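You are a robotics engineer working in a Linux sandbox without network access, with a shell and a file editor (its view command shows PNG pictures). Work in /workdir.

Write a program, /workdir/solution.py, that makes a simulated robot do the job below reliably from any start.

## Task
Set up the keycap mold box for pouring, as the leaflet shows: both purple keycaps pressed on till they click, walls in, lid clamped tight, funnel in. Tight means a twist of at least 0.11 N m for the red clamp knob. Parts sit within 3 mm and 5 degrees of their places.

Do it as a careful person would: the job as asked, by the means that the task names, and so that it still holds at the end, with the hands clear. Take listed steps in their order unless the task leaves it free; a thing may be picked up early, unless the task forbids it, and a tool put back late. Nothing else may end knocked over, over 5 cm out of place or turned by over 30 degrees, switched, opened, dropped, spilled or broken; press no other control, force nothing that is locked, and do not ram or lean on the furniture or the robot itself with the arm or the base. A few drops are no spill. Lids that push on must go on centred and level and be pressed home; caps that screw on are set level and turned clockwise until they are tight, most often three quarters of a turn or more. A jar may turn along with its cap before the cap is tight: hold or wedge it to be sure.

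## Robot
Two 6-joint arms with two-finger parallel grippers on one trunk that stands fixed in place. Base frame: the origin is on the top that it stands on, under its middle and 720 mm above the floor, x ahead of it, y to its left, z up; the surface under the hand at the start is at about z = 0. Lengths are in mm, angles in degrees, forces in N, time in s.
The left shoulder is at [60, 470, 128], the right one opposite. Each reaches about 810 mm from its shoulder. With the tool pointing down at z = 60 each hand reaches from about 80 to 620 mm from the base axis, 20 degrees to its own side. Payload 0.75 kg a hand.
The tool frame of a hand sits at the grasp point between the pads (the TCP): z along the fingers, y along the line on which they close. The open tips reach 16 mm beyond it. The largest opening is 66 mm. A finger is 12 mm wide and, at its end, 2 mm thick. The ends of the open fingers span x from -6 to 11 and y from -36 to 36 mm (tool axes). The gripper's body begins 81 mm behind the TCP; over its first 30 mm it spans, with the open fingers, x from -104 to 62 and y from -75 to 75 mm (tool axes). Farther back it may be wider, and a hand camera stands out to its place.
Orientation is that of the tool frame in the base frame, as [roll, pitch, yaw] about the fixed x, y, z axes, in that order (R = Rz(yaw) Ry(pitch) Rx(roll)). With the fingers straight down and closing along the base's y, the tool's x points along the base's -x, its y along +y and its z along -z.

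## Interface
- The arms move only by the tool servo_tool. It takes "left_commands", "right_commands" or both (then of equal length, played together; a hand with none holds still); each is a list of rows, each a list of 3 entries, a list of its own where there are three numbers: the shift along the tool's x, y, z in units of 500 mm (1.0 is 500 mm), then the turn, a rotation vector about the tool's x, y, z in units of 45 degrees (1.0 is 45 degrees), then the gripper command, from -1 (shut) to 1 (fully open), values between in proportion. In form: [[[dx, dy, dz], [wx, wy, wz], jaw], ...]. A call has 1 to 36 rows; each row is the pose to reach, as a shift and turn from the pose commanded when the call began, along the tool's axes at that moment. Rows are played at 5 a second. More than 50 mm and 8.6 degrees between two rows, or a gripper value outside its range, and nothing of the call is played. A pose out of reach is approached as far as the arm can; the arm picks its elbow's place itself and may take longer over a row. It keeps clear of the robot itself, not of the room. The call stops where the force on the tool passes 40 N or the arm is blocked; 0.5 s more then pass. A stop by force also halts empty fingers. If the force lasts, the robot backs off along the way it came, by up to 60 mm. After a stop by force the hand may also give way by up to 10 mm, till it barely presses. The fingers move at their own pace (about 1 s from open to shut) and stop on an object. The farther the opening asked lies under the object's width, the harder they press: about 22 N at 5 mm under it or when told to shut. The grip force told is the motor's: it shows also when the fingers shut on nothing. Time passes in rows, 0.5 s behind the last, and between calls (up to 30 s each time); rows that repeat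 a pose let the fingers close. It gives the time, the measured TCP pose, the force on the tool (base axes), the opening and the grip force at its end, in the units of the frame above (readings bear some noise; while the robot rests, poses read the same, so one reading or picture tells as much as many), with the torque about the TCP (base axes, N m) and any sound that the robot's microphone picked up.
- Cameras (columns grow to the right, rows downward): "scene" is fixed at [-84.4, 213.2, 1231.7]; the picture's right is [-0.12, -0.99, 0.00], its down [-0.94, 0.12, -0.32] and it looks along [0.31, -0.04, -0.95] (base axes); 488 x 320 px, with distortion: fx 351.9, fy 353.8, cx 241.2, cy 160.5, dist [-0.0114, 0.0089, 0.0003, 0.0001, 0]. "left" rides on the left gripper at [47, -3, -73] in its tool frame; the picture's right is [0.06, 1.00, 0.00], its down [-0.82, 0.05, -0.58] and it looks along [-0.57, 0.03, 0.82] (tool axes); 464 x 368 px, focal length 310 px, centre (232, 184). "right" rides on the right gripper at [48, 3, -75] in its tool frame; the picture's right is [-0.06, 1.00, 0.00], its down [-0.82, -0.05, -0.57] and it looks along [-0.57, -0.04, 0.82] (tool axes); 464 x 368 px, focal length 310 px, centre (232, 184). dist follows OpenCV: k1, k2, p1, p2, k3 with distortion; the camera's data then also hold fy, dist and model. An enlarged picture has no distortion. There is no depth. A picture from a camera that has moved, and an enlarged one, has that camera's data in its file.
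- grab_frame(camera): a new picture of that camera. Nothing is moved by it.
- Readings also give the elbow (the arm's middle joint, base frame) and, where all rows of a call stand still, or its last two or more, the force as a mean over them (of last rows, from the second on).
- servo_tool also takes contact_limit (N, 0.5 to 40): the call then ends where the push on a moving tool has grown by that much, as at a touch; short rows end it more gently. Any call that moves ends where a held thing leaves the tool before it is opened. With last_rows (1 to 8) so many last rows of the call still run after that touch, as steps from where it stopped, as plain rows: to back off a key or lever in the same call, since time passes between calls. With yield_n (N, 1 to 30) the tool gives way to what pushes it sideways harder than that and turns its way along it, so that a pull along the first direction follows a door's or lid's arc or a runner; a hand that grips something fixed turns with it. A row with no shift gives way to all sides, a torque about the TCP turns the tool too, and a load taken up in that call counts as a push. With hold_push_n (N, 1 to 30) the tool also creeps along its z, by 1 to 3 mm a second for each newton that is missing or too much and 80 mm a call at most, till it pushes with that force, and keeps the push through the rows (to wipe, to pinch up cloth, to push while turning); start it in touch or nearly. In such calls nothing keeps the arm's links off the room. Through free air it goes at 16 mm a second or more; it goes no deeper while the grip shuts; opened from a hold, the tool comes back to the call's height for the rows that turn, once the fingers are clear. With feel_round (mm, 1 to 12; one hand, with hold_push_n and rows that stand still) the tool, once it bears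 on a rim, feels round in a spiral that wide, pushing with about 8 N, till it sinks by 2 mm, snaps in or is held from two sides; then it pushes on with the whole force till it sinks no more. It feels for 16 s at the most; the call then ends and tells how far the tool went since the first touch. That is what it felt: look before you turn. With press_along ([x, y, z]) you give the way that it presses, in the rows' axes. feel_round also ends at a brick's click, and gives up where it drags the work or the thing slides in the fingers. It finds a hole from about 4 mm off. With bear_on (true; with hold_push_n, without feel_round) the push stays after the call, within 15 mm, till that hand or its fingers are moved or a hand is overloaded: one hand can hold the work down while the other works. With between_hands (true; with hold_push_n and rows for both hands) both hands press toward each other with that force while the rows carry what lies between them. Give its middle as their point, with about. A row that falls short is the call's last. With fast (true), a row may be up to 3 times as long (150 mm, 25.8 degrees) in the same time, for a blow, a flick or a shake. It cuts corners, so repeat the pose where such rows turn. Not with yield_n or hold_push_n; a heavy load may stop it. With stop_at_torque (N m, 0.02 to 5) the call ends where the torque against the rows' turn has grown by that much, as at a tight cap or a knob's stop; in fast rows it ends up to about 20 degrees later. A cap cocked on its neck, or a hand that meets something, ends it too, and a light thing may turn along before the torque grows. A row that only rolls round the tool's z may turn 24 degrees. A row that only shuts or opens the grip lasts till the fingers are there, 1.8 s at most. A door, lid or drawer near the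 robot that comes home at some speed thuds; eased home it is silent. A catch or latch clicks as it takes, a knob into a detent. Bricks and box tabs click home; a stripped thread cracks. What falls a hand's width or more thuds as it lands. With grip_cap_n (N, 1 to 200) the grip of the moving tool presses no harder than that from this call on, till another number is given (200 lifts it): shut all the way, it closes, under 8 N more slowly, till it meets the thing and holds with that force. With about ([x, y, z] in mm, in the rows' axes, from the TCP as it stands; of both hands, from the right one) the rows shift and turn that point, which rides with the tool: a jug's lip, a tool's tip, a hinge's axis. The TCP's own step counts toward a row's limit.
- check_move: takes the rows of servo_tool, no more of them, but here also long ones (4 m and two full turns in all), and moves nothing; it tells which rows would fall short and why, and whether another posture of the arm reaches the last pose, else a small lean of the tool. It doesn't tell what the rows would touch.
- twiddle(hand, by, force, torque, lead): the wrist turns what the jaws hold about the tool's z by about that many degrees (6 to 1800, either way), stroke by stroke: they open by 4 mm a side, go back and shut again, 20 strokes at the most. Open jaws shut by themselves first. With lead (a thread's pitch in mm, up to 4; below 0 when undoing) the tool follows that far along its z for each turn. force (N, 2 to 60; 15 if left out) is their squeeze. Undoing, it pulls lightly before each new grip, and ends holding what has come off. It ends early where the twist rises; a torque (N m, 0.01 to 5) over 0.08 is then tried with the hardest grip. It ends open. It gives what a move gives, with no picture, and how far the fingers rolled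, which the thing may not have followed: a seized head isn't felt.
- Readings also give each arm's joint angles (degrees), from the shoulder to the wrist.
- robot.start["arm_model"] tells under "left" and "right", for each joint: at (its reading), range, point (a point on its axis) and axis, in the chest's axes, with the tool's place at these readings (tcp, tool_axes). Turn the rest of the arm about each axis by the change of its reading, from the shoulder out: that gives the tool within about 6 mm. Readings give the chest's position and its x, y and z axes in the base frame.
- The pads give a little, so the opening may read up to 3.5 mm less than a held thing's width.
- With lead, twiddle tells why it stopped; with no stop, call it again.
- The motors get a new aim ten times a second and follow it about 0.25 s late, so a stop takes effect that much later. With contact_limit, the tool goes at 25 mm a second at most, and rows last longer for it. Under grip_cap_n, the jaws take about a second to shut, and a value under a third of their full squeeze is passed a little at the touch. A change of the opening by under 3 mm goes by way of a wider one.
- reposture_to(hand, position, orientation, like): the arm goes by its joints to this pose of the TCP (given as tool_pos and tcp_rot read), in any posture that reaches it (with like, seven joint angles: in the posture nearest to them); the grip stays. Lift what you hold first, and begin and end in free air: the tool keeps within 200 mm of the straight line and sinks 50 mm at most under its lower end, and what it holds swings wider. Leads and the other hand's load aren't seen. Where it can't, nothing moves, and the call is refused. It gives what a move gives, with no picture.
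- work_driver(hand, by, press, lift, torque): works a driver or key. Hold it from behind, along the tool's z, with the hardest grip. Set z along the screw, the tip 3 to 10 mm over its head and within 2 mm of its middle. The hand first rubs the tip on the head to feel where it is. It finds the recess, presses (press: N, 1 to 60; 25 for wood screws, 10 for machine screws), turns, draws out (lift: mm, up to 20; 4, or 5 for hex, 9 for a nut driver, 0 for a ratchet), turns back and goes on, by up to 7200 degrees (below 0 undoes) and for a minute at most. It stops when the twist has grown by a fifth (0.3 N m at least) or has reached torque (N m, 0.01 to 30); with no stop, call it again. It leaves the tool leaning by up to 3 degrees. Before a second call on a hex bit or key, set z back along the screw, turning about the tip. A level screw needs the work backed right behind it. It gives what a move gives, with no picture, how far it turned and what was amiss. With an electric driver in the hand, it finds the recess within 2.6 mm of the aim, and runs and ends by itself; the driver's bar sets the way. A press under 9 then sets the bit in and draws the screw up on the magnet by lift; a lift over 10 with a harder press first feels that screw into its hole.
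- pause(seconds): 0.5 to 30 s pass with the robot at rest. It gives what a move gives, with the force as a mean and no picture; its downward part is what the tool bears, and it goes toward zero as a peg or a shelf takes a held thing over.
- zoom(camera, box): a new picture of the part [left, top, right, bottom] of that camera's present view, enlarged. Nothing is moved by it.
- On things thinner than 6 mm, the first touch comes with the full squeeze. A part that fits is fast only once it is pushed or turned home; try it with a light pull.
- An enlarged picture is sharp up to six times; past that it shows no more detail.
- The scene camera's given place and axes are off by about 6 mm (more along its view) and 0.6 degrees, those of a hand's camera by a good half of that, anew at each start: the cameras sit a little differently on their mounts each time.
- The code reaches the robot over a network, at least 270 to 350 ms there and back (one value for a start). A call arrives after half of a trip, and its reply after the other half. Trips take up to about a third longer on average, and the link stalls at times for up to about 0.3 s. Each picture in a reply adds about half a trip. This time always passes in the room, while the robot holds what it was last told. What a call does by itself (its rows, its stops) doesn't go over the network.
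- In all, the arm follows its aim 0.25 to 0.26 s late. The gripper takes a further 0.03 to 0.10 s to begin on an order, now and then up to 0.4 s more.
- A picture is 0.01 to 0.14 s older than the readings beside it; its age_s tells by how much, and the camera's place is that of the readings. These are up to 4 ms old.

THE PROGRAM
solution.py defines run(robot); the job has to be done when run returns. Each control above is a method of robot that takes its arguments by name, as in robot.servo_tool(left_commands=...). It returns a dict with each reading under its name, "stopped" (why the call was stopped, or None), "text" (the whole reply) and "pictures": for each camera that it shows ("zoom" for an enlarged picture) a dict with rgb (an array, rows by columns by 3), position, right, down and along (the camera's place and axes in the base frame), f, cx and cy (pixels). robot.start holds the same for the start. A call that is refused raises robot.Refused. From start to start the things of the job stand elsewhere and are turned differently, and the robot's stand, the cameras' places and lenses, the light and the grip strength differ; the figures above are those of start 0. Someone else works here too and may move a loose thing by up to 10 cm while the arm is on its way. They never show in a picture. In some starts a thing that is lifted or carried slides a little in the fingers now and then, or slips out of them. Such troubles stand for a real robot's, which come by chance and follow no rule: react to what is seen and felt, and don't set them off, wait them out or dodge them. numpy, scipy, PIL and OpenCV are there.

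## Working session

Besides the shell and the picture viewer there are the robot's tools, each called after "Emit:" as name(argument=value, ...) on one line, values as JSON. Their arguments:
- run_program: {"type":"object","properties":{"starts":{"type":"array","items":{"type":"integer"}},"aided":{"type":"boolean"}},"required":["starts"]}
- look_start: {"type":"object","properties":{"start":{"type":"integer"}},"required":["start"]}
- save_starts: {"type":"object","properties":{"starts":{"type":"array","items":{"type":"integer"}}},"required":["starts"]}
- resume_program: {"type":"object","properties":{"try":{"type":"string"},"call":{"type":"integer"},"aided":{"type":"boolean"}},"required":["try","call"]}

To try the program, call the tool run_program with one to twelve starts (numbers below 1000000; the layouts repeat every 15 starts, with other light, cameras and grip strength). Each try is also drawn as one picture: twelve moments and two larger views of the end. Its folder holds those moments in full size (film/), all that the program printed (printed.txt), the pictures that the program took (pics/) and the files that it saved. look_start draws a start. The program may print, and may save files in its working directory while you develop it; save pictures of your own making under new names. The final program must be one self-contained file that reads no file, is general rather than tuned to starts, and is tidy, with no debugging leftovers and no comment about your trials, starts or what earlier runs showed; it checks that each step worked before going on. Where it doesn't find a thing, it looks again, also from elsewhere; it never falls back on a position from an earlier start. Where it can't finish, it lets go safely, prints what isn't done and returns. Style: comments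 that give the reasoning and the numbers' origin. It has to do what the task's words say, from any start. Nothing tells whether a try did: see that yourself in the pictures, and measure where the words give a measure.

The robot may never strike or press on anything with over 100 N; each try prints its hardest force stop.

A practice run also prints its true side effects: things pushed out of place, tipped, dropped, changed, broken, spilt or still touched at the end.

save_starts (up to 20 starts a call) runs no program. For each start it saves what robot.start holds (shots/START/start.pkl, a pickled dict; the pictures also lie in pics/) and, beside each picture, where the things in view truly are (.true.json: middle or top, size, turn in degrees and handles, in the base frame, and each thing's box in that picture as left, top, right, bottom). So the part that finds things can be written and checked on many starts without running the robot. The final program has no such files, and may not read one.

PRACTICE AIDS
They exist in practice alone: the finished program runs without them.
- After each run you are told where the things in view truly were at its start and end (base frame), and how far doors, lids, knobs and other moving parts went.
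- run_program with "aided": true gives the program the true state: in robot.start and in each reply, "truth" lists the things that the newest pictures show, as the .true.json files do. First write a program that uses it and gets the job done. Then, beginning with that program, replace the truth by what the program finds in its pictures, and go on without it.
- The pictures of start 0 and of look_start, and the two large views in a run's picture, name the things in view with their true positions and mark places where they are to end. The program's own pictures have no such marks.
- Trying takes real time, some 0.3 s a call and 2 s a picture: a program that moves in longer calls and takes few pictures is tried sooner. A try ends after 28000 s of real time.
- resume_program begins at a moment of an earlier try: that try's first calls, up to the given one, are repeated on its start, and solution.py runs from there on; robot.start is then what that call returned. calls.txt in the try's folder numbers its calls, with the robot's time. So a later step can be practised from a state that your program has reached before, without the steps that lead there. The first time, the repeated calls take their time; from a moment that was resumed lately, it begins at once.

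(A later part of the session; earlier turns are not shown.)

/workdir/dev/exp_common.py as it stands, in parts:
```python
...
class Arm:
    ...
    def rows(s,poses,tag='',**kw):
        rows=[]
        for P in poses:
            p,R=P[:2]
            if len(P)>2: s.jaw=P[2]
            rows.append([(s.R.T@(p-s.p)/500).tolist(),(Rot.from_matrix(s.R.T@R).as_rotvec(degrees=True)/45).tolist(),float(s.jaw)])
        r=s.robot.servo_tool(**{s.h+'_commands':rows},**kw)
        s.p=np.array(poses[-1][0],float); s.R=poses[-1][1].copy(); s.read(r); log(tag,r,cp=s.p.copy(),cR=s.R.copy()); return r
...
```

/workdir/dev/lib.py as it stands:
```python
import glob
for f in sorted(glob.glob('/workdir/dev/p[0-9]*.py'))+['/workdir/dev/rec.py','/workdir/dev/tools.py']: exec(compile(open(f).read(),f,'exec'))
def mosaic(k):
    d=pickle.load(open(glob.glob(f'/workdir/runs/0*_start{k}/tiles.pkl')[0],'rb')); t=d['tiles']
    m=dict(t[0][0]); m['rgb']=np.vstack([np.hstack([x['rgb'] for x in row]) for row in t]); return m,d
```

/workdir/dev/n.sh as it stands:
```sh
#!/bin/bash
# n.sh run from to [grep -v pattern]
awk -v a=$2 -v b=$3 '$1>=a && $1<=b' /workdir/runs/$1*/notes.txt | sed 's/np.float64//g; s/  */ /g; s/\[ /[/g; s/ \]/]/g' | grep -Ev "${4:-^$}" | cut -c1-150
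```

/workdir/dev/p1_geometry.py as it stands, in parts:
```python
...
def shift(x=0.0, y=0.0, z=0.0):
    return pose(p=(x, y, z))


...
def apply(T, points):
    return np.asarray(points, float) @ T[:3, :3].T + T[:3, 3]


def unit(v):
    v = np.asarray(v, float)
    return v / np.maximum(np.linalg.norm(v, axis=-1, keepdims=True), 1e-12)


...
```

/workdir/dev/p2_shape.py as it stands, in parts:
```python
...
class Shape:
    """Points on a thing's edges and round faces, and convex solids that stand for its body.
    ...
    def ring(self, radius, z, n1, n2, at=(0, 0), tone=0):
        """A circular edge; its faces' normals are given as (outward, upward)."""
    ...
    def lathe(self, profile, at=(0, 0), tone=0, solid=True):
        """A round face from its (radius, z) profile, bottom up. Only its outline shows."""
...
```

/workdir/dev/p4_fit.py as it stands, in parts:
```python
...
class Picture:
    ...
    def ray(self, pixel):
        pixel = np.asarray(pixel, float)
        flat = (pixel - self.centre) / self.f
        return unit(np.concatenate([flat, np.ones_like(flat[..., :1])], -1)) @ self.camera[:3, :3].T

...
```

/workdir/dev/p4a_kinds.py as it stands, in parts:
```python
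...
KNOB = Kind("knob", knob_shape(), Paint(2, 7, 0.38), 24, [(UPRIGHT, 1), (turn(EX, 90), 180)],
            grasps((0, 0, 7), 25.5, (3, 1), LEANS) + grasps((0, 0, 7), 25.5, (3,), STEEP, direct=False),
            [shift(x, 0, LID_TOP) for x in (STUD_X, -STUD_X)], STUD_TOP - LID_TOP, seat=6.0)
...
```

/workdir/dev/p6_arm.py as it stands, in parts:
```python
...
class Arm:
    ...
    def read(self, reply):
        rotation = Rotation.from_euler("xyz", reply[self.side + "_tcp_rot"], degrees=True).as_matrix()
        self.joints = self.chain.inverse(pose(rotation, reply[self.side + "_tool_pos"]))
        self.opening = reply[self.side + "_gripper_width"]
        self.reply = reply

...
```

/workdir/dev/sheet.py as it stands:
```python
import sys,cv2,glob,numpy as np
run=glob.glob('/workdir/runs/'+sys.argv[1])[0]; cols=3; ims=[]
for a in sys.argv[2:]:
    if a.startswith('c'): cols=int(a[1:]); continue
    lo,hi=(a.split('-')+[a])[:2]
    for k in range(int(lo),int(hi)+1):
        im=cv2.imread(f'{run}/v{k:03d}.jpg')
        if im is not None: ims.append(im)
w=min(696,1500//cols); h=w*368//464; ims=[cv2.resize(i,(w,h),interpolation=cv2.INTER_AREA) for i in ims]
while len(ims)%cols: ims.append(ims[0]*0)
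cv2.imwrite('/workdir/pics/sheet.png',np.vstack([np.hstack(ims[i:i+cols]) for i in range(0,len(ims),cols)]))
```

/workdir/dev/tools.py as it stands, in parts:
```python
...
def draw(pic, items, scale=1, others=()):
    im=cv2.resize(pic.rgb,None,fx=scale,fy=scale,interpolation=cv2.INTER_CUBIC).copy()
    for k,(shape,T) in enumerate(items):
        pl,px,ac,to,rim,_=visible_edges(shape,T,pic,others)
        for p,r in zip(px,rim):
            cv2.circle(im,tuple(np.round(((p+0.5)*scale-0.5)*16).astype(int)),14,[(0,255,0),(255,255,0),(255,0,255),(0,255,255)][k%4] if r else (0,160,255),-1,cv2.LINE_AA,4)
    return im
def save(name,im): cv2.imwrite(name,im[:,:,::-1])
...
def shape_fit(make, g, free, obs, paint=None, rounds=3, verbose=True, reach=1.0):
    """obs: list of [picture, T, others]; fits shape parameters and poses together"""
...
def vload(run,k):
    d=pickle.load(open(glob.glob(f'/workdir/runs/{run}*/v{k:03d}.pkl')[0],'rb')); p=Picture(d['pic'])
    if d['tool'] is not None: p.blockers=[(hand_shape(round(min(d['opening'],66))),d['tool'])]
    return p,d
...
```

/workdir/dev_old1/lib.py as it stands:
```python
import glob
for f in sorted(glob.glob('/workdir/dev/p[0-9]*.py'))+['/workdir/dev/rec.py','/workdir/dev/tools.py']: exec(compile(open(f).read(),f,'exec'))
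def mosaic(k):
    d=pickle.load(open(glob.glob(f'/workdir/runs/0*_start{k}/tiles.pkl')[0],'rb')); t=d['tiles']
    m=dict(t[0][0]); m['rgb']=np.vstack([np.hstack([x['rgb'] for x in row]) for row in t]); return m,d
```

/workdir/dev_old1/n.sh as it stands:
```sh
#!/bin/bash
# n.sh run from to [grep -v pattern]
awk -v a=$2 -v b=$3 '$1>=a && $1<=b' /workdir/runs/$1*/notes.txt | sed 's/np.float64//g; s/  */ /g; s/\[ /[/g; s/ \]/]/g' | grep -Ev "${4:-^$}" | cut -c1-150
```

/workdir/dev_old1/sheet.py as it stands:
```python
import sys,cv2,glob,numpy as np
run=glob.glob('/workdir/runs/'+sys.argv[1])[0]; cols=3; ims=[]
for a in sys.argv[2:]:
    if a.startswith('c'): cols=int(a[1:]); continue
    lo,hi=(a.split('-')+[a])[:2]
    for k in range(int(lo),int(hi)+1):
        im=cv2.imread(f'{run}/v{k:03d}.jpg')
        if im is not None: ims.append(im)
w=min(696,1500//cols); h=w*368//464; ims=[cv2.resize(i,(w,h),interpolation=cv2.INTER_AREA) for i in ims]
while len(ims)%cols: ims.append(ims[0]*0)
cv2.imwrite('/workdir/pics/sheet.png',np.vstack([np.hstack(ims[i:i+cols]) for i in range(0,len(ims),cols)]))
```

View /workdir/pics/sheet.png

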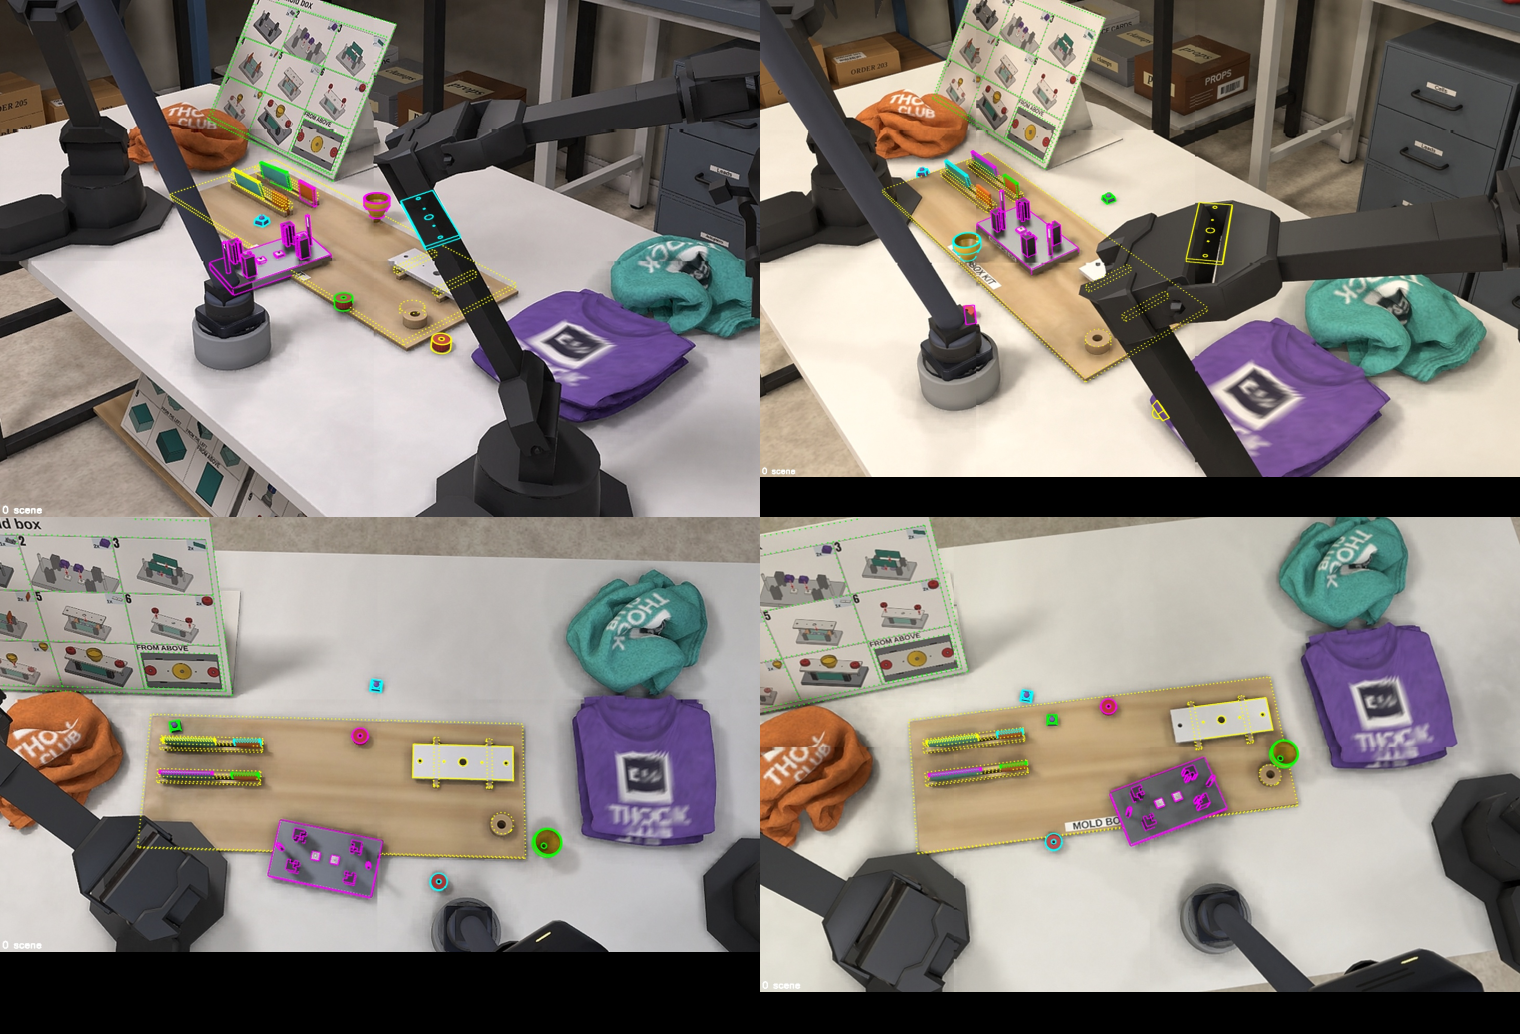

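```bash
cd /workdir; grep -n "=====" runs/017_start2/notes.txt | tr '\n' ' '; dev/n.sh 017_start2 330 580 "free|level|leaning" | head -150
```

```text
19:39 ===== keycap 56:70 ===== keycap 98:131 ===== long wall 134:166 ===== long wall 184:213 ===== short wall 228:254 ===== short wall 266:289 ===== lid 302:328 ===== knob 435:536 ===== knob 330 v073 knob [0.94]
334 v074 close 0.11
334 pick knob left 0.5 lean 0.0 tilt 0.0 height 0.0 [-3.04 0.84 7.06 0.05 0.05 7.14]
334 TRUE [462.0, 108.0, 7.0] -167.0 0 est-true [-60.6 67.57 6.7]
334 TROUBLE the knob isn't where it was
338 v075 knob [0.96, (0.72)]
342 v076 close 0.90
342 pick knob left 0.1 lean 0.06 tilt 0.06 height -0.07 [-0.17 0.12 -0.02 0.12 -0.01 0.83]
342 TRUE [233.0, 256.0, 14.0] -43.0 0 est-true [4.58 -1.3 -0.36]
347 at [-0.21 0.48 0.47 0.16 0.1 -0.08]
348 grip 23.7 31.9 [-1.78 0.99 -1.22 -0.03 0.32 -0.17]
351 in hand 0.68 203 [-2.12 0.12 -0.16 0.36 0.22 0.01] opening 23.7
351 slid? 0.94 197 [-4.01 0.3 1.73 0.01 -2.89 -0.]
351 v077 held 0.94
351 TRUE rel [-115. -41. 68.] yaw 45.0 tilt 1 base [275.0, 140.0, 40.0] -90.0 0 est rel [113.97 40.96 63.91]
353 in hand 0.95 197 [-0.13 0. 0.22 0.03 -0.01 0.01] opening 23.7
353 v078 held 0.95
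353 TRUE rel [-70. -2. 91.] yaw 46.0 tilt 3 base [275.0, 140.0, 40.0] -90.0 0 est rel [69.41 1.8 87.19]
353 v079 located 0.89
359 in hand 0.94 197 [-0.15 -0.02 0.25 0.06 -0.03 0.01] opening 23.7
359 v080 held 0.94
359 TRUE rel [-69. 0. 82.] yaw 47.0 tilt 4 base [275.0, 140.0, 40.0] -90.0 0 est rel [68.98 -0.84 76.8]
359 v081 located 0.89
359 lined up [1.17 16.03]
365 in hand 0.95 198 [-0.13 -0. 0.23 0.03 -0.01 0.01] opening 23.7
365 v082 held 0.95
365 TRUE rel [-69. -1. 83.] yaw 47.0 tilt 4 base [275.0, 140.0, 40.0] -90.0 0 est rel [68.91 -0.37 77.3]
365 v083 located 0.89
365 lined up [0.72 16.71]
366 down 10.0 0 0.11 [0.35 10.11] [1.1, -0.7, 2.8]
367 down 1.0 0 1.23 [1.02 2.24] [2.5, -2.2, 4.1]
373 v084 located 0.93
373 in place 0.9 259 [0.31 -0.15 2.38 -1.2 0.47 0.]
373 v085 after
375 v086 located 0.90
375 in place 0.9 262 [-0.26 0.8 3.02 -0.6 0.93 -0.]
375 v087 after
380 knob left -160 160 3.02
386 stroke 318.6 0.04 23.8
386 TRUE rel [-68. 0. 66.] yaw 96.0 tilt 0 base [275.0, 140.0, 40.0] -90.0 0 est rel [68.24 -0.13 60.15]
394 stroke 320.11 -0.0 23.4
394 TRUE rel [-68. 0. 65.] yaw 136.0 tilt 0 base [275.0, 139.0, 40.0] -90.0 0 est rel [69.25 1.04 57.5]
402 stroke 319.95 -0.01 23.9
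402 TRUE rel [-68. 0. 64.] yaw 173.0 tilt 0 base [275.0, 139.0, 40.0] -90.0 0 est rel [69.27 1.12 56.19]
408 v088 located 0.91
408 in place 0.89 262 [0.08 0.88 0.81 -0.53 0.66 -0.]
408 v089 after
413 knob left -160 160 0.81
419 stroke 318.94 0.02 23.8
419 TRUE rel [-68. -1. 63.] yaw 211.0 tilt 0 base [276.0, 139.0, 40.0] -90.0 0 est rel [68.87 0.49 58.53]
427 stroke 319.97 0.05 23.8
427 TRUE rel [-68. -1. 62.] yaw 246.0 tilt 0 base [276.0, 139.0, 40.0] -90.0 0 est rel [69.23 1.79 56.59]
435 stroke 319.04 0.06 23.8
435 TRUE rel [-68. -1. 61.] yaw -78.0 tilt 0 base [276.0, 139.0, 40.0] -90.0 0 est rel [69.21 1.68 54.99]
441 v090 located 0.92
441 in place 0.91 229 [0.46 -0.51 -0.88 0.27 0.23 -0.]
441 v091 after
446 knob left -160 160 -0.88
452 stroke 319.3 0.05 24.1
452 TRUE rel [-68. -1. 61.] yaw -41.0 tilt 0 base [276.0, 139.0, 40.0] -90.0 0 est rel [68.71 -1.23 57.23]
460 stroke 319.3 0.07 24.5
460 TRUE rel [-68. -1. 60.] yaw -1.0 tilt 0 base [276.0, 139.0, 40.0] -90.0 0 est rel [69.15 -0.04 55.22]
468 STOP stopped in row 14 (left hand): the torque grew by the amount asked; the commanded pose is now the measured one
468 stroke 299.87 -0.11 24.8
468 TRUE rel [-68. 0. 59.] yaw 58.0 tilt 0 base [276.0, 139.0, 40.0] -90.0 0 est rel [68.97 0.67 54.62]
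473 v092 located 0.57
473 in place 0.92 208 [-0.3 -0.22 -3.15 0.2 -0.01 0.]
473 v093 after
478 knob left -160 160 -3.15
481 fine 0.05 -0.04
482 fine 0.05 -0.18
483 fine 0.08 -0.39
484 fine 0.06 -0.04
485 fine 0.06 -0.35
486 fine -0.0 -0.48
487 fine 0.08 -0.21
488 fine 0.02 -0.22
489 fine 0.02 -0.18
490 fine 0.03 -0.1
491 fine 0.05 -0.2
492 fine 0.03 -0.17
493 fine 0.04 -0.18
494 fine 0.0 -0.15
495 fine 0.04 -0.05
496 fine 0.05 0.04
496 TRUE rel [-68. 0. 59.] yaw 27.0 tilt 0 base [276.0, 138.0, 40.0] -90.0 0 est rel [67.44 -0.48 59.19]
502 v094 located 0.57
502 in place 0.92 200 [-0.42 -0.26 -3.58 0.22 -0.14 -0.]
502 v095 after
507 knob left -160 160 -3.58
512 STOP stopped in row 16 (left hand): the torque grew by the amount asked; the commanded pose is now the measured one
512 stroke 139.15 -0.02 24.6
512 TRUE rel [-68. 0. 58.] yaw 255.0 tilt 0 base [276.0, 138.0, 40.0] -90.0 0 est rel [67.45 -0.2 57.58]
517 v096 located 0.55
517 in place 0.93 204 [-0.5 -0.17 -3.19 0.11 -0.24 -0.]
517 v097 after
522 knob left -160 160 -3.19
525 fine 0.05 -0.61
526 fine 0.06 -0.52
527 fine 0.05 -0.6
528 fine 0.08 -0.99
529 fine 0.28 -2.4
530 fine 0.36 -2.53
530 TRUE rel [-68. 0. 58.] yaw 248.0 tilt 0 base [277.0, 138.0, 40.0] -90.0 0 est rel [68.46 -0.22 58.67]
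536 v098 located 0.64
536 in place 1.0 159 [0.17 -0.1 -3.45 0.1 0.18 0.]
536 v099 after
536 ===== knob
538 v100 knob [0.93]
542 v101 close 0.89
542 pick knob left 0.1 lean 0.07 tilt 0.07 height -0.06 [-0.52 -0.11 -0.02 0.09 0.02 -0.88]
542 TRUE [462.0, 108.0, 7.0] -167.0 0 est-true [3.62 -1.65 -0.35]
547 at [0.13 0.01 0.19 -0.01 -0.09 0.01]
548 grip 24.6 31.6 [-0.37 0.21 -1.43 0.07 0.12 -0.29]
551 in hand 0.61 239 [-1.5 0.12 -0.29 0.01 0.08 0.] opening 24.6
551 slid? 0.8 233 [-3.2 0.25 1.36 -0.18 -2.99 -0.05]
551 v102 held 0.80
551 TRUE rel [30. 185. 63.] yaw -76.0 tilt 1 base [277.0, 138.0, 40.0] -90.0 0 est rel [-26.43 -189.71 55.87]
553 in hand 0.76 233 [-0.1 0.02 0.07 0.03 -0.13 0.01] opening 24.6
553 slid? 0.83 233 [-1.92 -0.49 -6.65 -0.54 -33.13 -0.66]
553 v103 held 0.76
553 TRUE rel [67. -6. 98.] yaw 267.0 tilt 2 base [277.0, 138.0, 40.0] -90.0 0 est rel [-69.23 -0.07 92.44]
553 v104 located 0.54
564 mold sought 0.61 [2.34 14.62 -11.43 0.31 1.27 1.73]
566 v105 located 0.56
566 TROUBLE the mold wasn't where it had been
569 in hand 0.78 233 [-0.14 0.02 0.11 0.02 -0.08 0.] opening 24.6
569 slid? 0.81 233 [-0.37 0.01 0.38 0.09 -0.58 0.02]
569 v106 held 0.78
569 TRUE rel [68. -8. 94.] yaw -64.0 tilt 1 base [277.0, 138.0, 40.0] -90.0 0 est rel [-69.54 -0.15 89.72]
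569 v107 located 0.46
580 mold sought 0.61 [2.08 15.61 -10.17 0.67 2.22 2.28]
```

View /workdir/runs/017_start2/film.png

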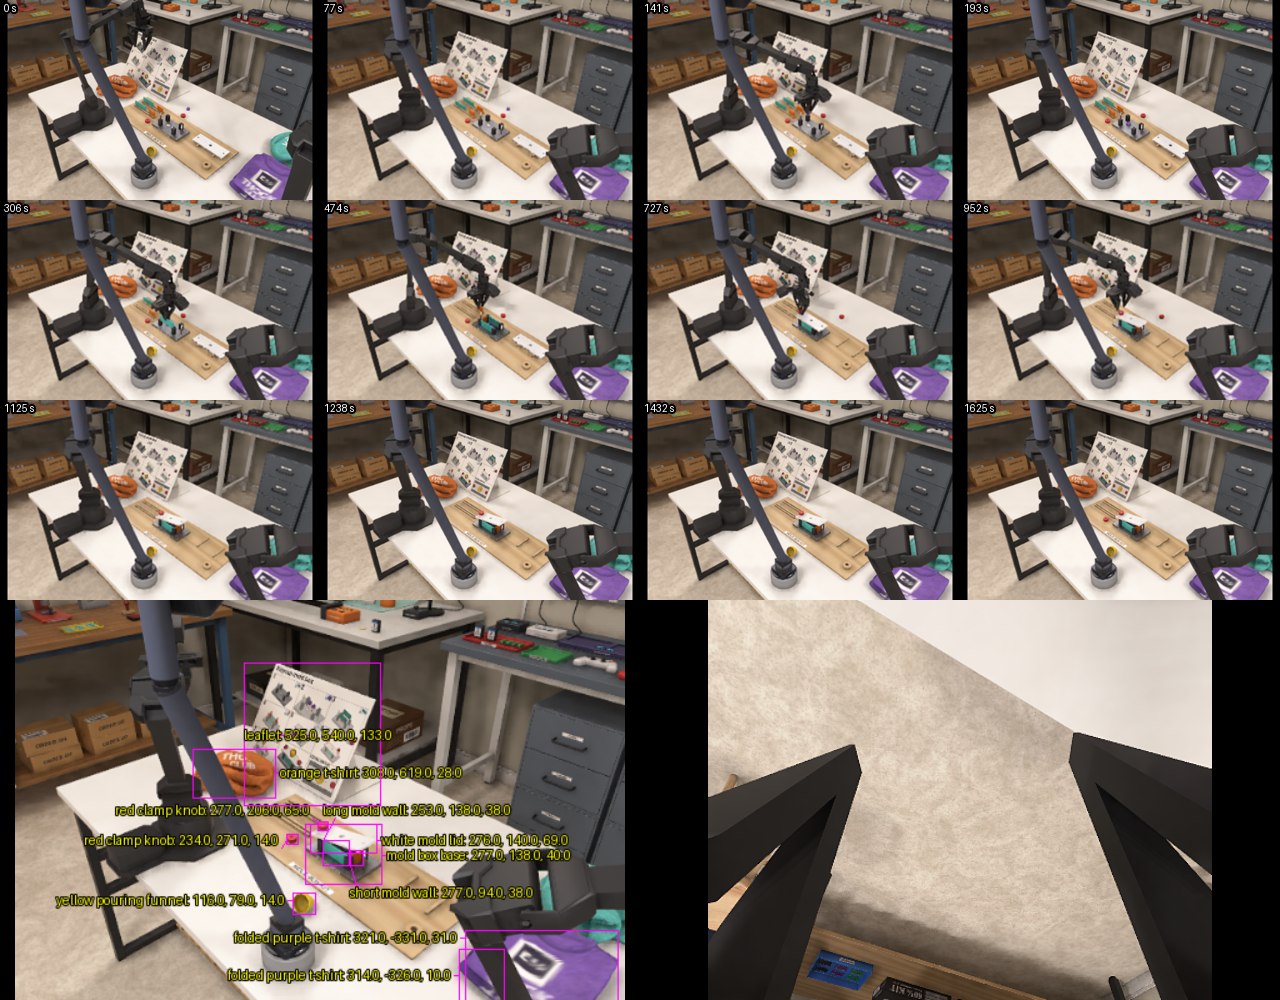

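```bash
cd /workdir; python3 dev/sheet.py 017_start2 91 93 99 104 105 107 c3
```

```text
(no output)
```

View /workdir/pics/sheet.png

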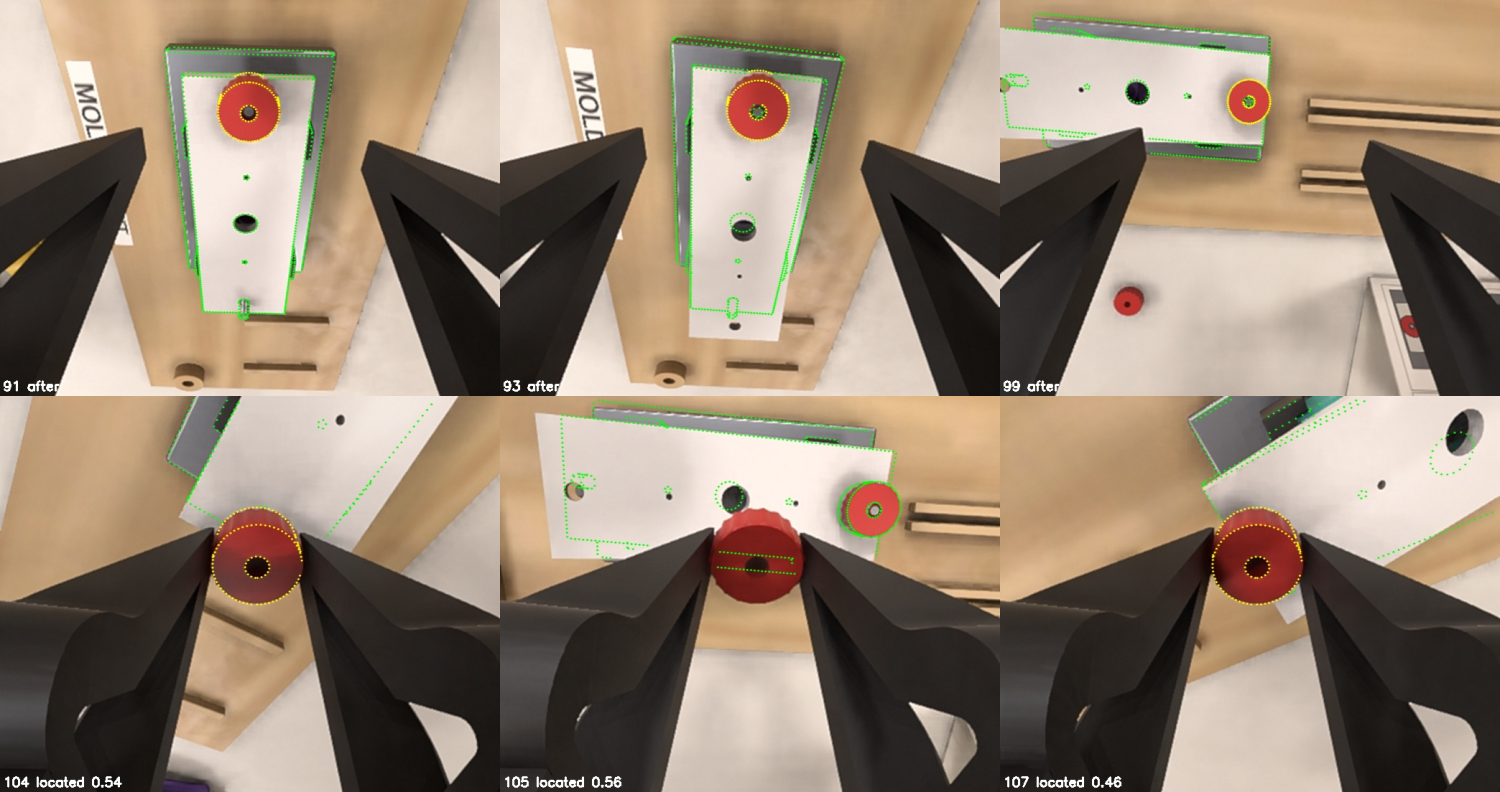

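```bash
cd /workdir; for k in 3 10 1; do echo "== $k"; grep -E "=====|stroke|  knob |fine|TROUBLE|in place" runs/017_start$k/notes.txt | sed -n '/===== lid/,$p' | sed 's/  */ /g' | awk '{ if ($2=="stroke") printf "s%s/%s ", $3,$4; else if ($2=="fine") printf "f%s ",$3; else if ($2=="in") printf "[z%s] ", $8; else printf "\n%s | ", $0 }' | cut -c1-400; echo; done; grep -i "knob\|twist\|turn" runs/017_start3/*.txt | grep -v "notes.txt\|calls.txt" | head; ls runs/017_start3 | grep -v "^v[0-9]"
```

```text
== 3

344 ===== lid | [z-0.24] 
389 ===== knob | [z0.6] [z3.4] 
427 knob right -160 35 3.4 | s194.6/-0.0 s194.08/0.02 s194.41/0.05 s193.91/-0.04 [z0.64] 
467 knob right -160 35 1.36 | s193.75/0.04 s193.58/0.06 s194.42/0.04 s193.99/0.03 [z-0.78] 
507 knob right -160 35 -0.39 | s194.56/0.02 s193.76/0.09 s190.43/-0.23 [z-0.81] 
538 knob right -160 35 -1.53 | f0.13 f0.29 f0.39 [z-0.68] 
549 ===== knob | [z-1.5] [z-1.18] 
587 knob right -160 160 4.72 | s318.64/0.05 s319.22/0.06 s320.34/0.07 [z-1.06] 
620 knob right -160 160 2.2 | s319.15/0.07 s319.68/0.04 s319.79/0.09 [z-1.1] 
653 knob right -160 160 -0.07 | s185.3/-0.3 [z-1.14] 
668 knob right -160 160 -0.31 | f0.28 f0.32 [z-0.96] 
678 ===== funnel | [z-0.33] 

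== 10

258 ===== lid | 
261 TROUBLE the lid isn't where it was | [z-0.05] 
323 ===== knob | [z-0.2] [z2.55] [z4.39] 
365 TROUBLE the knob doesn't get into its place | [z-0.05] [z0.08] [z3.98] [z4.41] 
423 knob left 65 115 4.41 | s49.33/0.07 s49.6/0.08 s49.53/0.05 s49.3/0.05 s49.01/0.04 s48.82/0.09 [z3.73] 
468 knob left 65 115 3.73 | s49.24/0.06 s49.21/0.06 s49.19/0.05 s49.13/0.04 s48.98/0.04 s49.07/0.06 [z3.14] 
513 knob left 70 115 3.14 | s44.72/0.06 s44.34/0.08 s44.32/0.06 s43.99/0.02 s43.71/0.06 s44.61/0.01 [z1.86] 
558 knob left 70 115 1.86 | s44.35/0.07 s44.2/0.04 s44.45/0.04 s44.12/0.03 s43.95/0.03 s43.9/0.08 [z1.21] 
603 knob left 70 120 1.21 | s50.07/0.07 s49.84/0.05 s49.47/0.05 s48.79/0.04 s49.41/0.07 s49.49/0.03 [z0.28] 
648 knob left 70 115 0.28 | s44.29/0.08 s43.98/0.1 s44.05/0.06 s43.82/0.04 s44.53/0.06 s44.52/0.06 [z-0.15] 
693 knob left 70 115 -0.15 | s44.12/0.06 s44.06/0.07 s44.8/0.07 s43.77/0.06 s44.41/0.08 s44.6/0.06 [z-0.35] 
738 knob left 75 115 -0.35 | s39.44/0.1 s39.84/-0.0 s39.28/0.09 s33.96/-0.23 [z-0.79] 
770 knob left 75 115 -0.79 | f0.32 f0.32 [z-1.75] 
781 ===== knob | [z4.36] [z3.72] 
820 knob right -160 160 3.72 | s318.69/0.07 s318.93/0.04 s318.97/0.08 [z1.55] 
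853 knob right -160 160 1.55 | s319.0/0.05 s318.63/0.19 
871 TROUBLE the fingers didn't close on the knob as they should | [z-0.88] 
890 TROUBLE the knob wasn't where it had been | [z-1.92] 
897 knob right -160 160 -1.92 | s319.48/0.07 s156.6/-0.15 [z-1.49] 
919 knob right -160 160 -1.49 | f0.18 f0.22 f0.22 [z-2.16] 
930 ===== funnel | [z0.32] 

== 1

285 ===== lid | [z0.77] 
319 ===== knob | [z-0.32] [z2.63] 
357 knob left -160 160 2.63 | s318.95/-0.06 s320.17/0.07 s319.35/-0.03 [z0.75] 
390 knob left -160 160 0.68 | s319.85/-0.04 s318.91/0.11 s319.38/0.07 [z0.68] 
423 knob left -160 160 -1.28 | s319.72/-0.07 s319.17/0.09 s312.66/-0.15 [z-0.46] 
455 knob left -160 160 -1.22 | f0.04 f0.0 f0.02 f0.0 f0.01 f-0.01 f0.01 f-0.02 f0.02 f0.07 f0.07 f-0.01 f0.06 f0.08 f0.05 f-0.02 
489 TROUBLE the knob wasn't where it had been | [z2.03] 
496 knob left -160 160 2.03 | s165.09/-0.04 
516 TROUBLE the knob wasn't where it had been | [z5.99] 
523 knob left -160 160 5.99 | s5.35/-0.11 [z5.44] 
538 knob left -160 160 5.44 | f0.08 f-0.01 f0.15 f0.19 f0.32 f0.42 [z-7.14] 
552 ===== knob | 
580 TROUBLE the mold wasn't where it had been | 
594 TROUBLE the mold wasn't where it had been | 
607 TROUBLE the mold wasn't where it had been | 
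621 TROUBLE the mold wasn't where it had been | 
635 TROUBLE the mold wasn't where it had been | 
649 TROUBLE the mold wasn't where it had been | 
662 TROUBLE the mold wasn't where it had been | 
675 TROUBLE the mold wasn't where it had been | 

calls.txt
film
film.png
log.pkl
notes.txt
pics
printed.txt
solution.py
```

```bash
cd /workdir; cat > dev/z1.py <<'E'
import re,sys,glob,numpy as np
for k in sys.argv[2:]:
    kind=None; rows={}; order=[]
    prev=''
    for l in open(glob.glob(f'runs/{sys.argv[1]}_start{k}/notes.txt')[0]):
        if '=====' in l: kind=l.split('=====')[1].strip()+str(len(order)); order.append(kind); rows[kind]=[]
        if ' pick ' in l: rows[kind].append(l.split()[3 if 'wall' not in l else 4][0].upper())
        if 'TRUE rel' in l and 'held' in prev:
            v=[np.array(x.split(),float) for x in re.findall(r'\[([-\d\. e+]+)\]',l)]
            rows[kind].append(f"{v[0][2]-v[1][2]:+.0f}")
        prev=l
    print(k,' | '.join(f"{n[:3]} {' '.join(rows[n][:6])}" for n in order))
E
python3 dev/z1.py 017 0 1 2 3 5 7 10 11
```

```text
0 key L -0 -1 -0 | key L -0 +0 -0 +0 +0 | lon L -4 -1 +1 +1 | lon L -1 +0 -0 -0 | sho L -2 +0 +1 | sho L -2 +2 +1 | lid 
1 key L -1 +0 -1 -0 -0 | key L -2 +1 -2 +0 -1 | lon L -4 -2 -1 -1 -1 | lon L -1 +1 -1 | sho L -2 -0 +1 | sho L +2 +1 +1 | lid L -0 -0 | kno L +3 +4 +5 | kno L +53 +34 +34 +35 +34
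2 key L +1 +1 -0 | key L -2 +0 +0 | lon L -1 -0 +0 | lon L +1 +1 +0 +0 -0 | sho L +0 +1 +0 +0 | sho L +2 +1 +1 | lid L -0 +1 | kno L L +4 +4 +5 +6 | kno L +7 +6 +4 +5 +5
3 key L -0 +1 +1 | key L +1 +1 +1 | lon L +4 +1 +0 +0 +0 | lon L +4 +1 +1 +1 +1 | sho L +3 -0 -0 -1 +1 | sho L +6 +3 +3 +3 +3 | lid R +4 +1 | kno R -1 +1 +2 | kno R +7 +6 +6 | fun R -4 +1 -1 -0
5 key L L -0 +1 -0 | key L -2 -0 -1 -1 -0
7 key L +1 +2 +2 | key L -0 +1 +2 +1 +1 | lon L -0 +0 +1 | lon L +1 +0 +1 -0 | sho L +2 +1 +1 +2 +2 | sho L +1 +1 +0 +1 +1 | lid R +7 +4 +2 +3 +3 | kno L +5 +4 +5 +6 L
10 key L +1 -1 -1 | key L -5 +1 +1 -0 | lon L +8 -0 -1 +0 | lon L +10 +0 +0 | sho L +8 -3 -2 | sho L +12 +4 +3 | lid R +9 -1 -1 | kno R +4 +2 -0 +0 L | kno R +10 +7 +8 | fun L +11 -0 +0
11 key L +11 +2 +3 +2 | key L -4 +0 +0 | lon L +10 +3 +4 -0 -0 | lon L +13 +1 +1 | sho L +5 +3 +2 +2 +2 | sho L +7 -1 -1 -0 +0 | lid R +1
```

```bash
cd /workdir; python3 - <<'E'
import cv2,numpy as np,re
def find(k,n):
    L=open(f'runs/017_start{k}/notes.txt').read().split('===== knob')[n]
    return [int(x) for x in re.findall(r'v(\d+) held',L)][0]
ims=[cv2.imread(f'runs/017_start{k}/v{find(k,n):03d}.jpg') for k,n in ((2,1),(2,2),(3,2),(10,2))]
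cv2.imwrite('pics/sheet.png',np.vstack([np.hstack(ims[:2]),np.hstack(ims[2:])]))
E
```

```text
(no output)
```

View /workdir/pics/sheet.png

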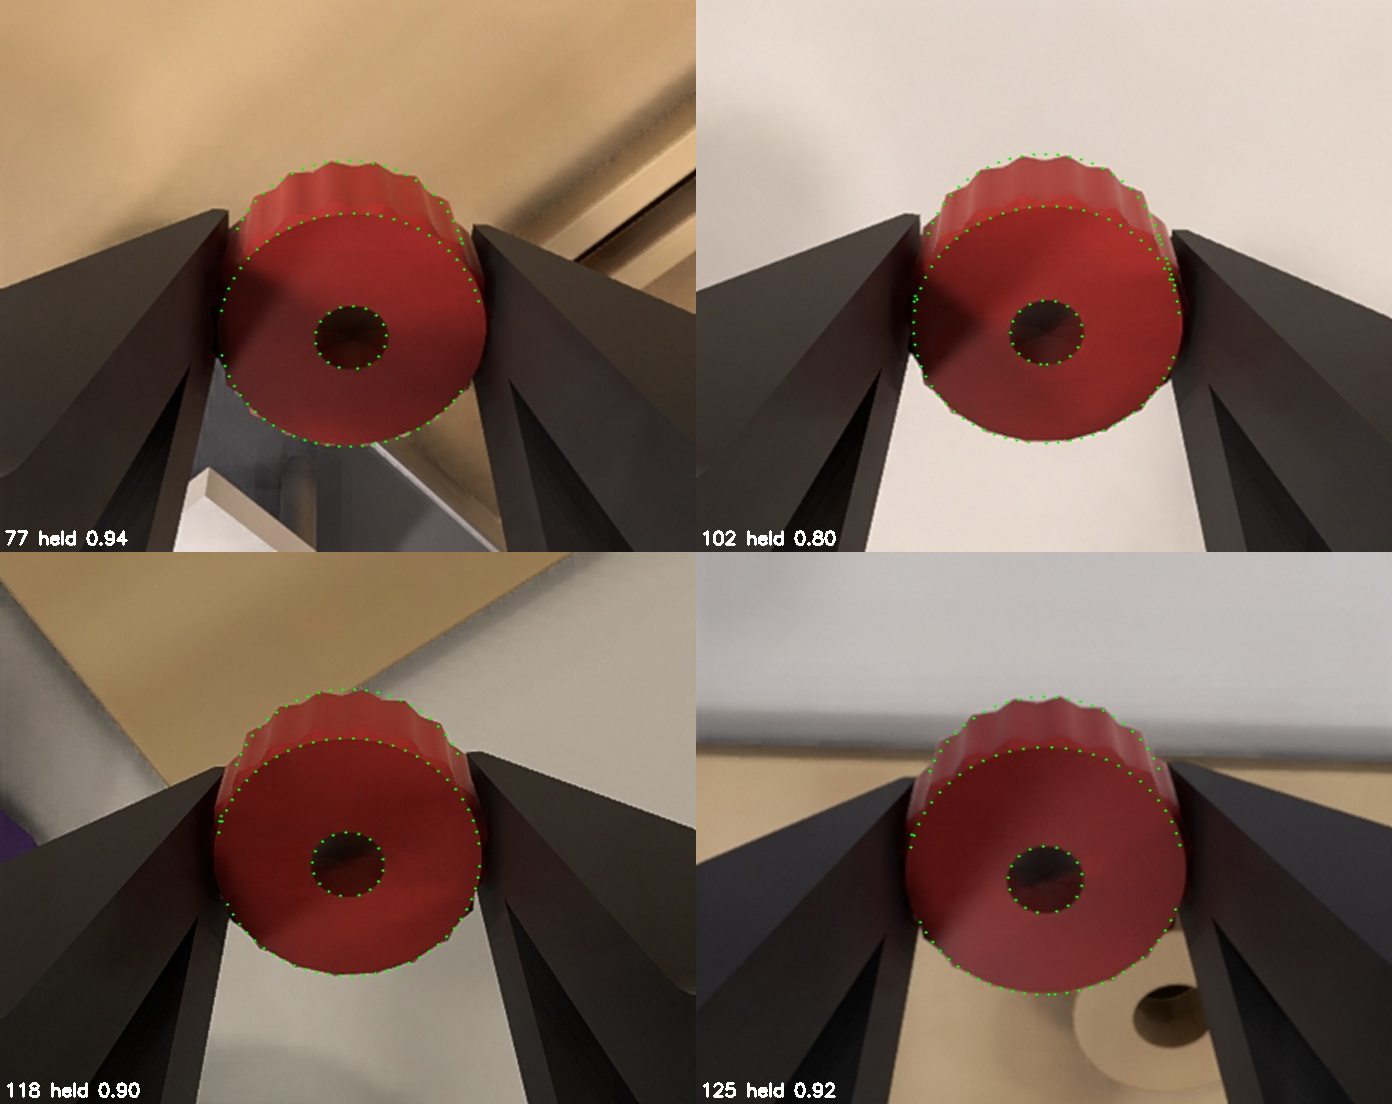

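```bash
cd /workdir; grep -h -A0 -o '"name": "red clamp knob"[^}]*' shots/0/pics/*scene*.true.json shots/0/*.true.json 2>/dev/null | head -2; python3 - <<'E'
import glob,json
f=glob.glob('/workdir/shots/0/**/*scene*.true.json',recursive=True)[0]
d=json.load(open(f)); d=d if isinstance(d,list) else [v for v in d.values() if isinstance(v,list)][0]
for a in d: print(a['name'],a.get('size'),a.get('foot_top_z'))
E
cat > dev/k1.py <<'E'
exec(open('/workdir/dev/lib.py').read())
import re
obs=[]
for k in (1,2,3,7,10):
    L=open(f'/workdir/runs/017_start{k}/notes.txt').read()
    for sec in L.split('===== ')[1:]:
        if not sec.startswith('knob'): continue
        ms=re.findall(r'v(\d+) held ([\d.]+)\n\d+\s+TRUE rel \[([^\]]+)\].*est rel \[([^\]]+)\]',sec)
        if len(ms)<3: continue
        errs=[float(m[2].split()[2])-float(m[3].split()[2]) for m in ms]
        if abs(errs[2])>9: continue
        for m,e in zip(ms[:3],[errs[2]]*3):
            p,d=vload(f'017_start{k}',int(m[0])); T=d['items'][0]
            mid=apply(T,KNOB.middle); ray=unit(p.eye-mid); T=shift(*(ray*(e-0.5)/ray[2]))@T
            obs.append([p,T,(),T.copy(),(2,2,0.4,1.5,1.5,1.5)])
print(len(obs))
def make(rs,rb,rt,zt,rh,zs):
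    s = Shape(0.6, rough=0.5)
    s.lathe([(rs, 0), (rs, zs)])
    s.ring(rb, 0, (1, 0), (0, -1))
    s.ring(rt, zt, (1, 0), (0, 1))
    s.ring(rh, zt, (0, 1), (-1, 0))
    return s
g=shape_fit(make,dict(rs=12.3,rb=12.3,rt=12.0,zt=14,rh=3.25,zs=13),['rs','rb','rt','rh'],obs,KNOB.paint,rounds=4)
sh=make(**g); save('/workdir/pics/sheet.png',np.hstack([draw(o[0],[(sh,o[1])],1.5) for o in obs[3:7:3]]))
E
OMP_NUM_THREADS=1 python3 dev/k1.py
```

```text
"name": "red clamp knob", "centre": [357.0, 109.0, 14.0], "size": [26.0, 25.0, 14.0], "yaw": -110.0, "tilt": 0, "foot_top_z": [7.0, 21.0], "box": [249, 143, 257, 151]
"name": "red clamp knob", "centre": [150.0, 225.0, 11.0], "size": [26.0, 25.0, 14.0], "yaw": 136.0, "tilt": 31, "foot_top_z": [-4.0, 26.0], "box": [225, 203, 232, 211]
mold box base [164.0, 90.0, 66.0] [7.0, 73.0]
long mold wall [81.0, 5.0, 34.0] [7.0, 41.0]
short mold wall [41.0, 5.0, 34.0] [7.0, 41.0]
long mold wall [81.0, 5.0, 34.0] [7.0, 41.0]
short mold wall [41.0, 5.0, 34.0] [7.0, 41.0]
white mold lid [158.0, 56.0, 6.0] [15.0, 21.0]
yellow pouring funnel [42.0, 42.0, 42.0] [7.0, 49.0]
purple master keycap [18.0, 18.0, 15.0] [0.0, 15.0]
red clamp knob [26.0, 25.0, 14.0] [7.0, 21.0]
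purple master keycap [18.0, 18.0, 15.0] [7.0, 22.0]
red clamp knob [26.0, 25.0, 14.0] [-4.0, 26.0]
folded purple t-shirt [215.0, 244.0, 21.0] [21.0, 41.0]
folded purple t-shirt [215.0, 244.0, 21.0] [0.0, 21.0]
teal t-shirt None None
mold box kit board [600.0, 220.0, 21.0] [0.0, 21.0]
leaflet [420.0, 193.0, 265.0] [0.0, 265.0]
24
[0.68, 0.06, 0.0, 0.78, 0.72, 0.76, 0.69, 0.7, 0.73, 0.73, 0.79, 0.79, 0.67, 0.75, 0.7, 0.76, 0.79, 0.77, 0.51, 0.52, 0.54, 0.53, 0.59, 0.58] rms 0.55 {'rs': 12.26, 'rb': 12.03, 'rt': 12.05, 'rh': 3.28}
[0.74, 0.06, 0.0, 0.82, 0.8, 0.86, 0.68, 0.72, 0.76, 0.79, 0.83, 0.82, 0.68, 0.77, 0.81, 0.77, 0.81, 0.84, 0.53, 0.6, 0.6, 0.56, 0.59, 0.6] rms 0.58 {'rs': 12.26, 'rb': 12.03, 'rt': 12.07, 'rh': 3.29}
[0.77, 0.07, 0.0, 0.82, 0.82, 0.86, 0.66, 0.72, 0.8, 0.83, 0.84, 0.82, 0.65, 0.8, 0.83, 0.79, 0.8, 0.84, 0.58, 0.63, 0.62, 0.59, 0.59, 0.6] rms 0.6 {'rs': 12.25, 'rb': 12.03, 'rt': 12.08, 'rh': 3.29}
[0.77, 0.06, 0.0, 0.83, 0.81, 0.86, 0.71, 0.74, 0.8, 0.85, 0.85, 0.83, 0.69, 0.82, 0.85, 0.79, 0.8, 0.84, 0.6, 0.63, 0.64, 0.64, 0.58, 0.59] rms 0.6 {'rs': 12.23, 'rb': 12.03, 'rt': 12.08, 'rh': 3.29}
sd {'rs': 0.02, 'rb': 1.0, 'rt': 0.01, 'rh': 0.02}
```

```bash
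cd /workdir; python3 - <<'E'
import cv2,numpy as np,re,pickle
ims=[]
for k in (1,2,3,7,10):
    for sec in open(f'runs/017_start{k}/notes.txt').read().split('===== ')[1:]:
        if sec.startswith('knob'):
            for v in re.findall(r'v(\d+) close (0.[6-9])',sec)[:2]:
                d=pickle.load(open(f'runs/017_start{k}/v{v[0]}.pkl','rb')); ims.append(d['pic']['rgb'][:,:,::-1])
ims=ims[:9]
while len(ims)%3: ims.append(ims[0]*0)
cv2.imwrite('pics/sheet.png',np.vstack([np.hstack(ims[i:i+3]) for i in range(0,len(ims),3)]))
E
```

```text
(no output)
```

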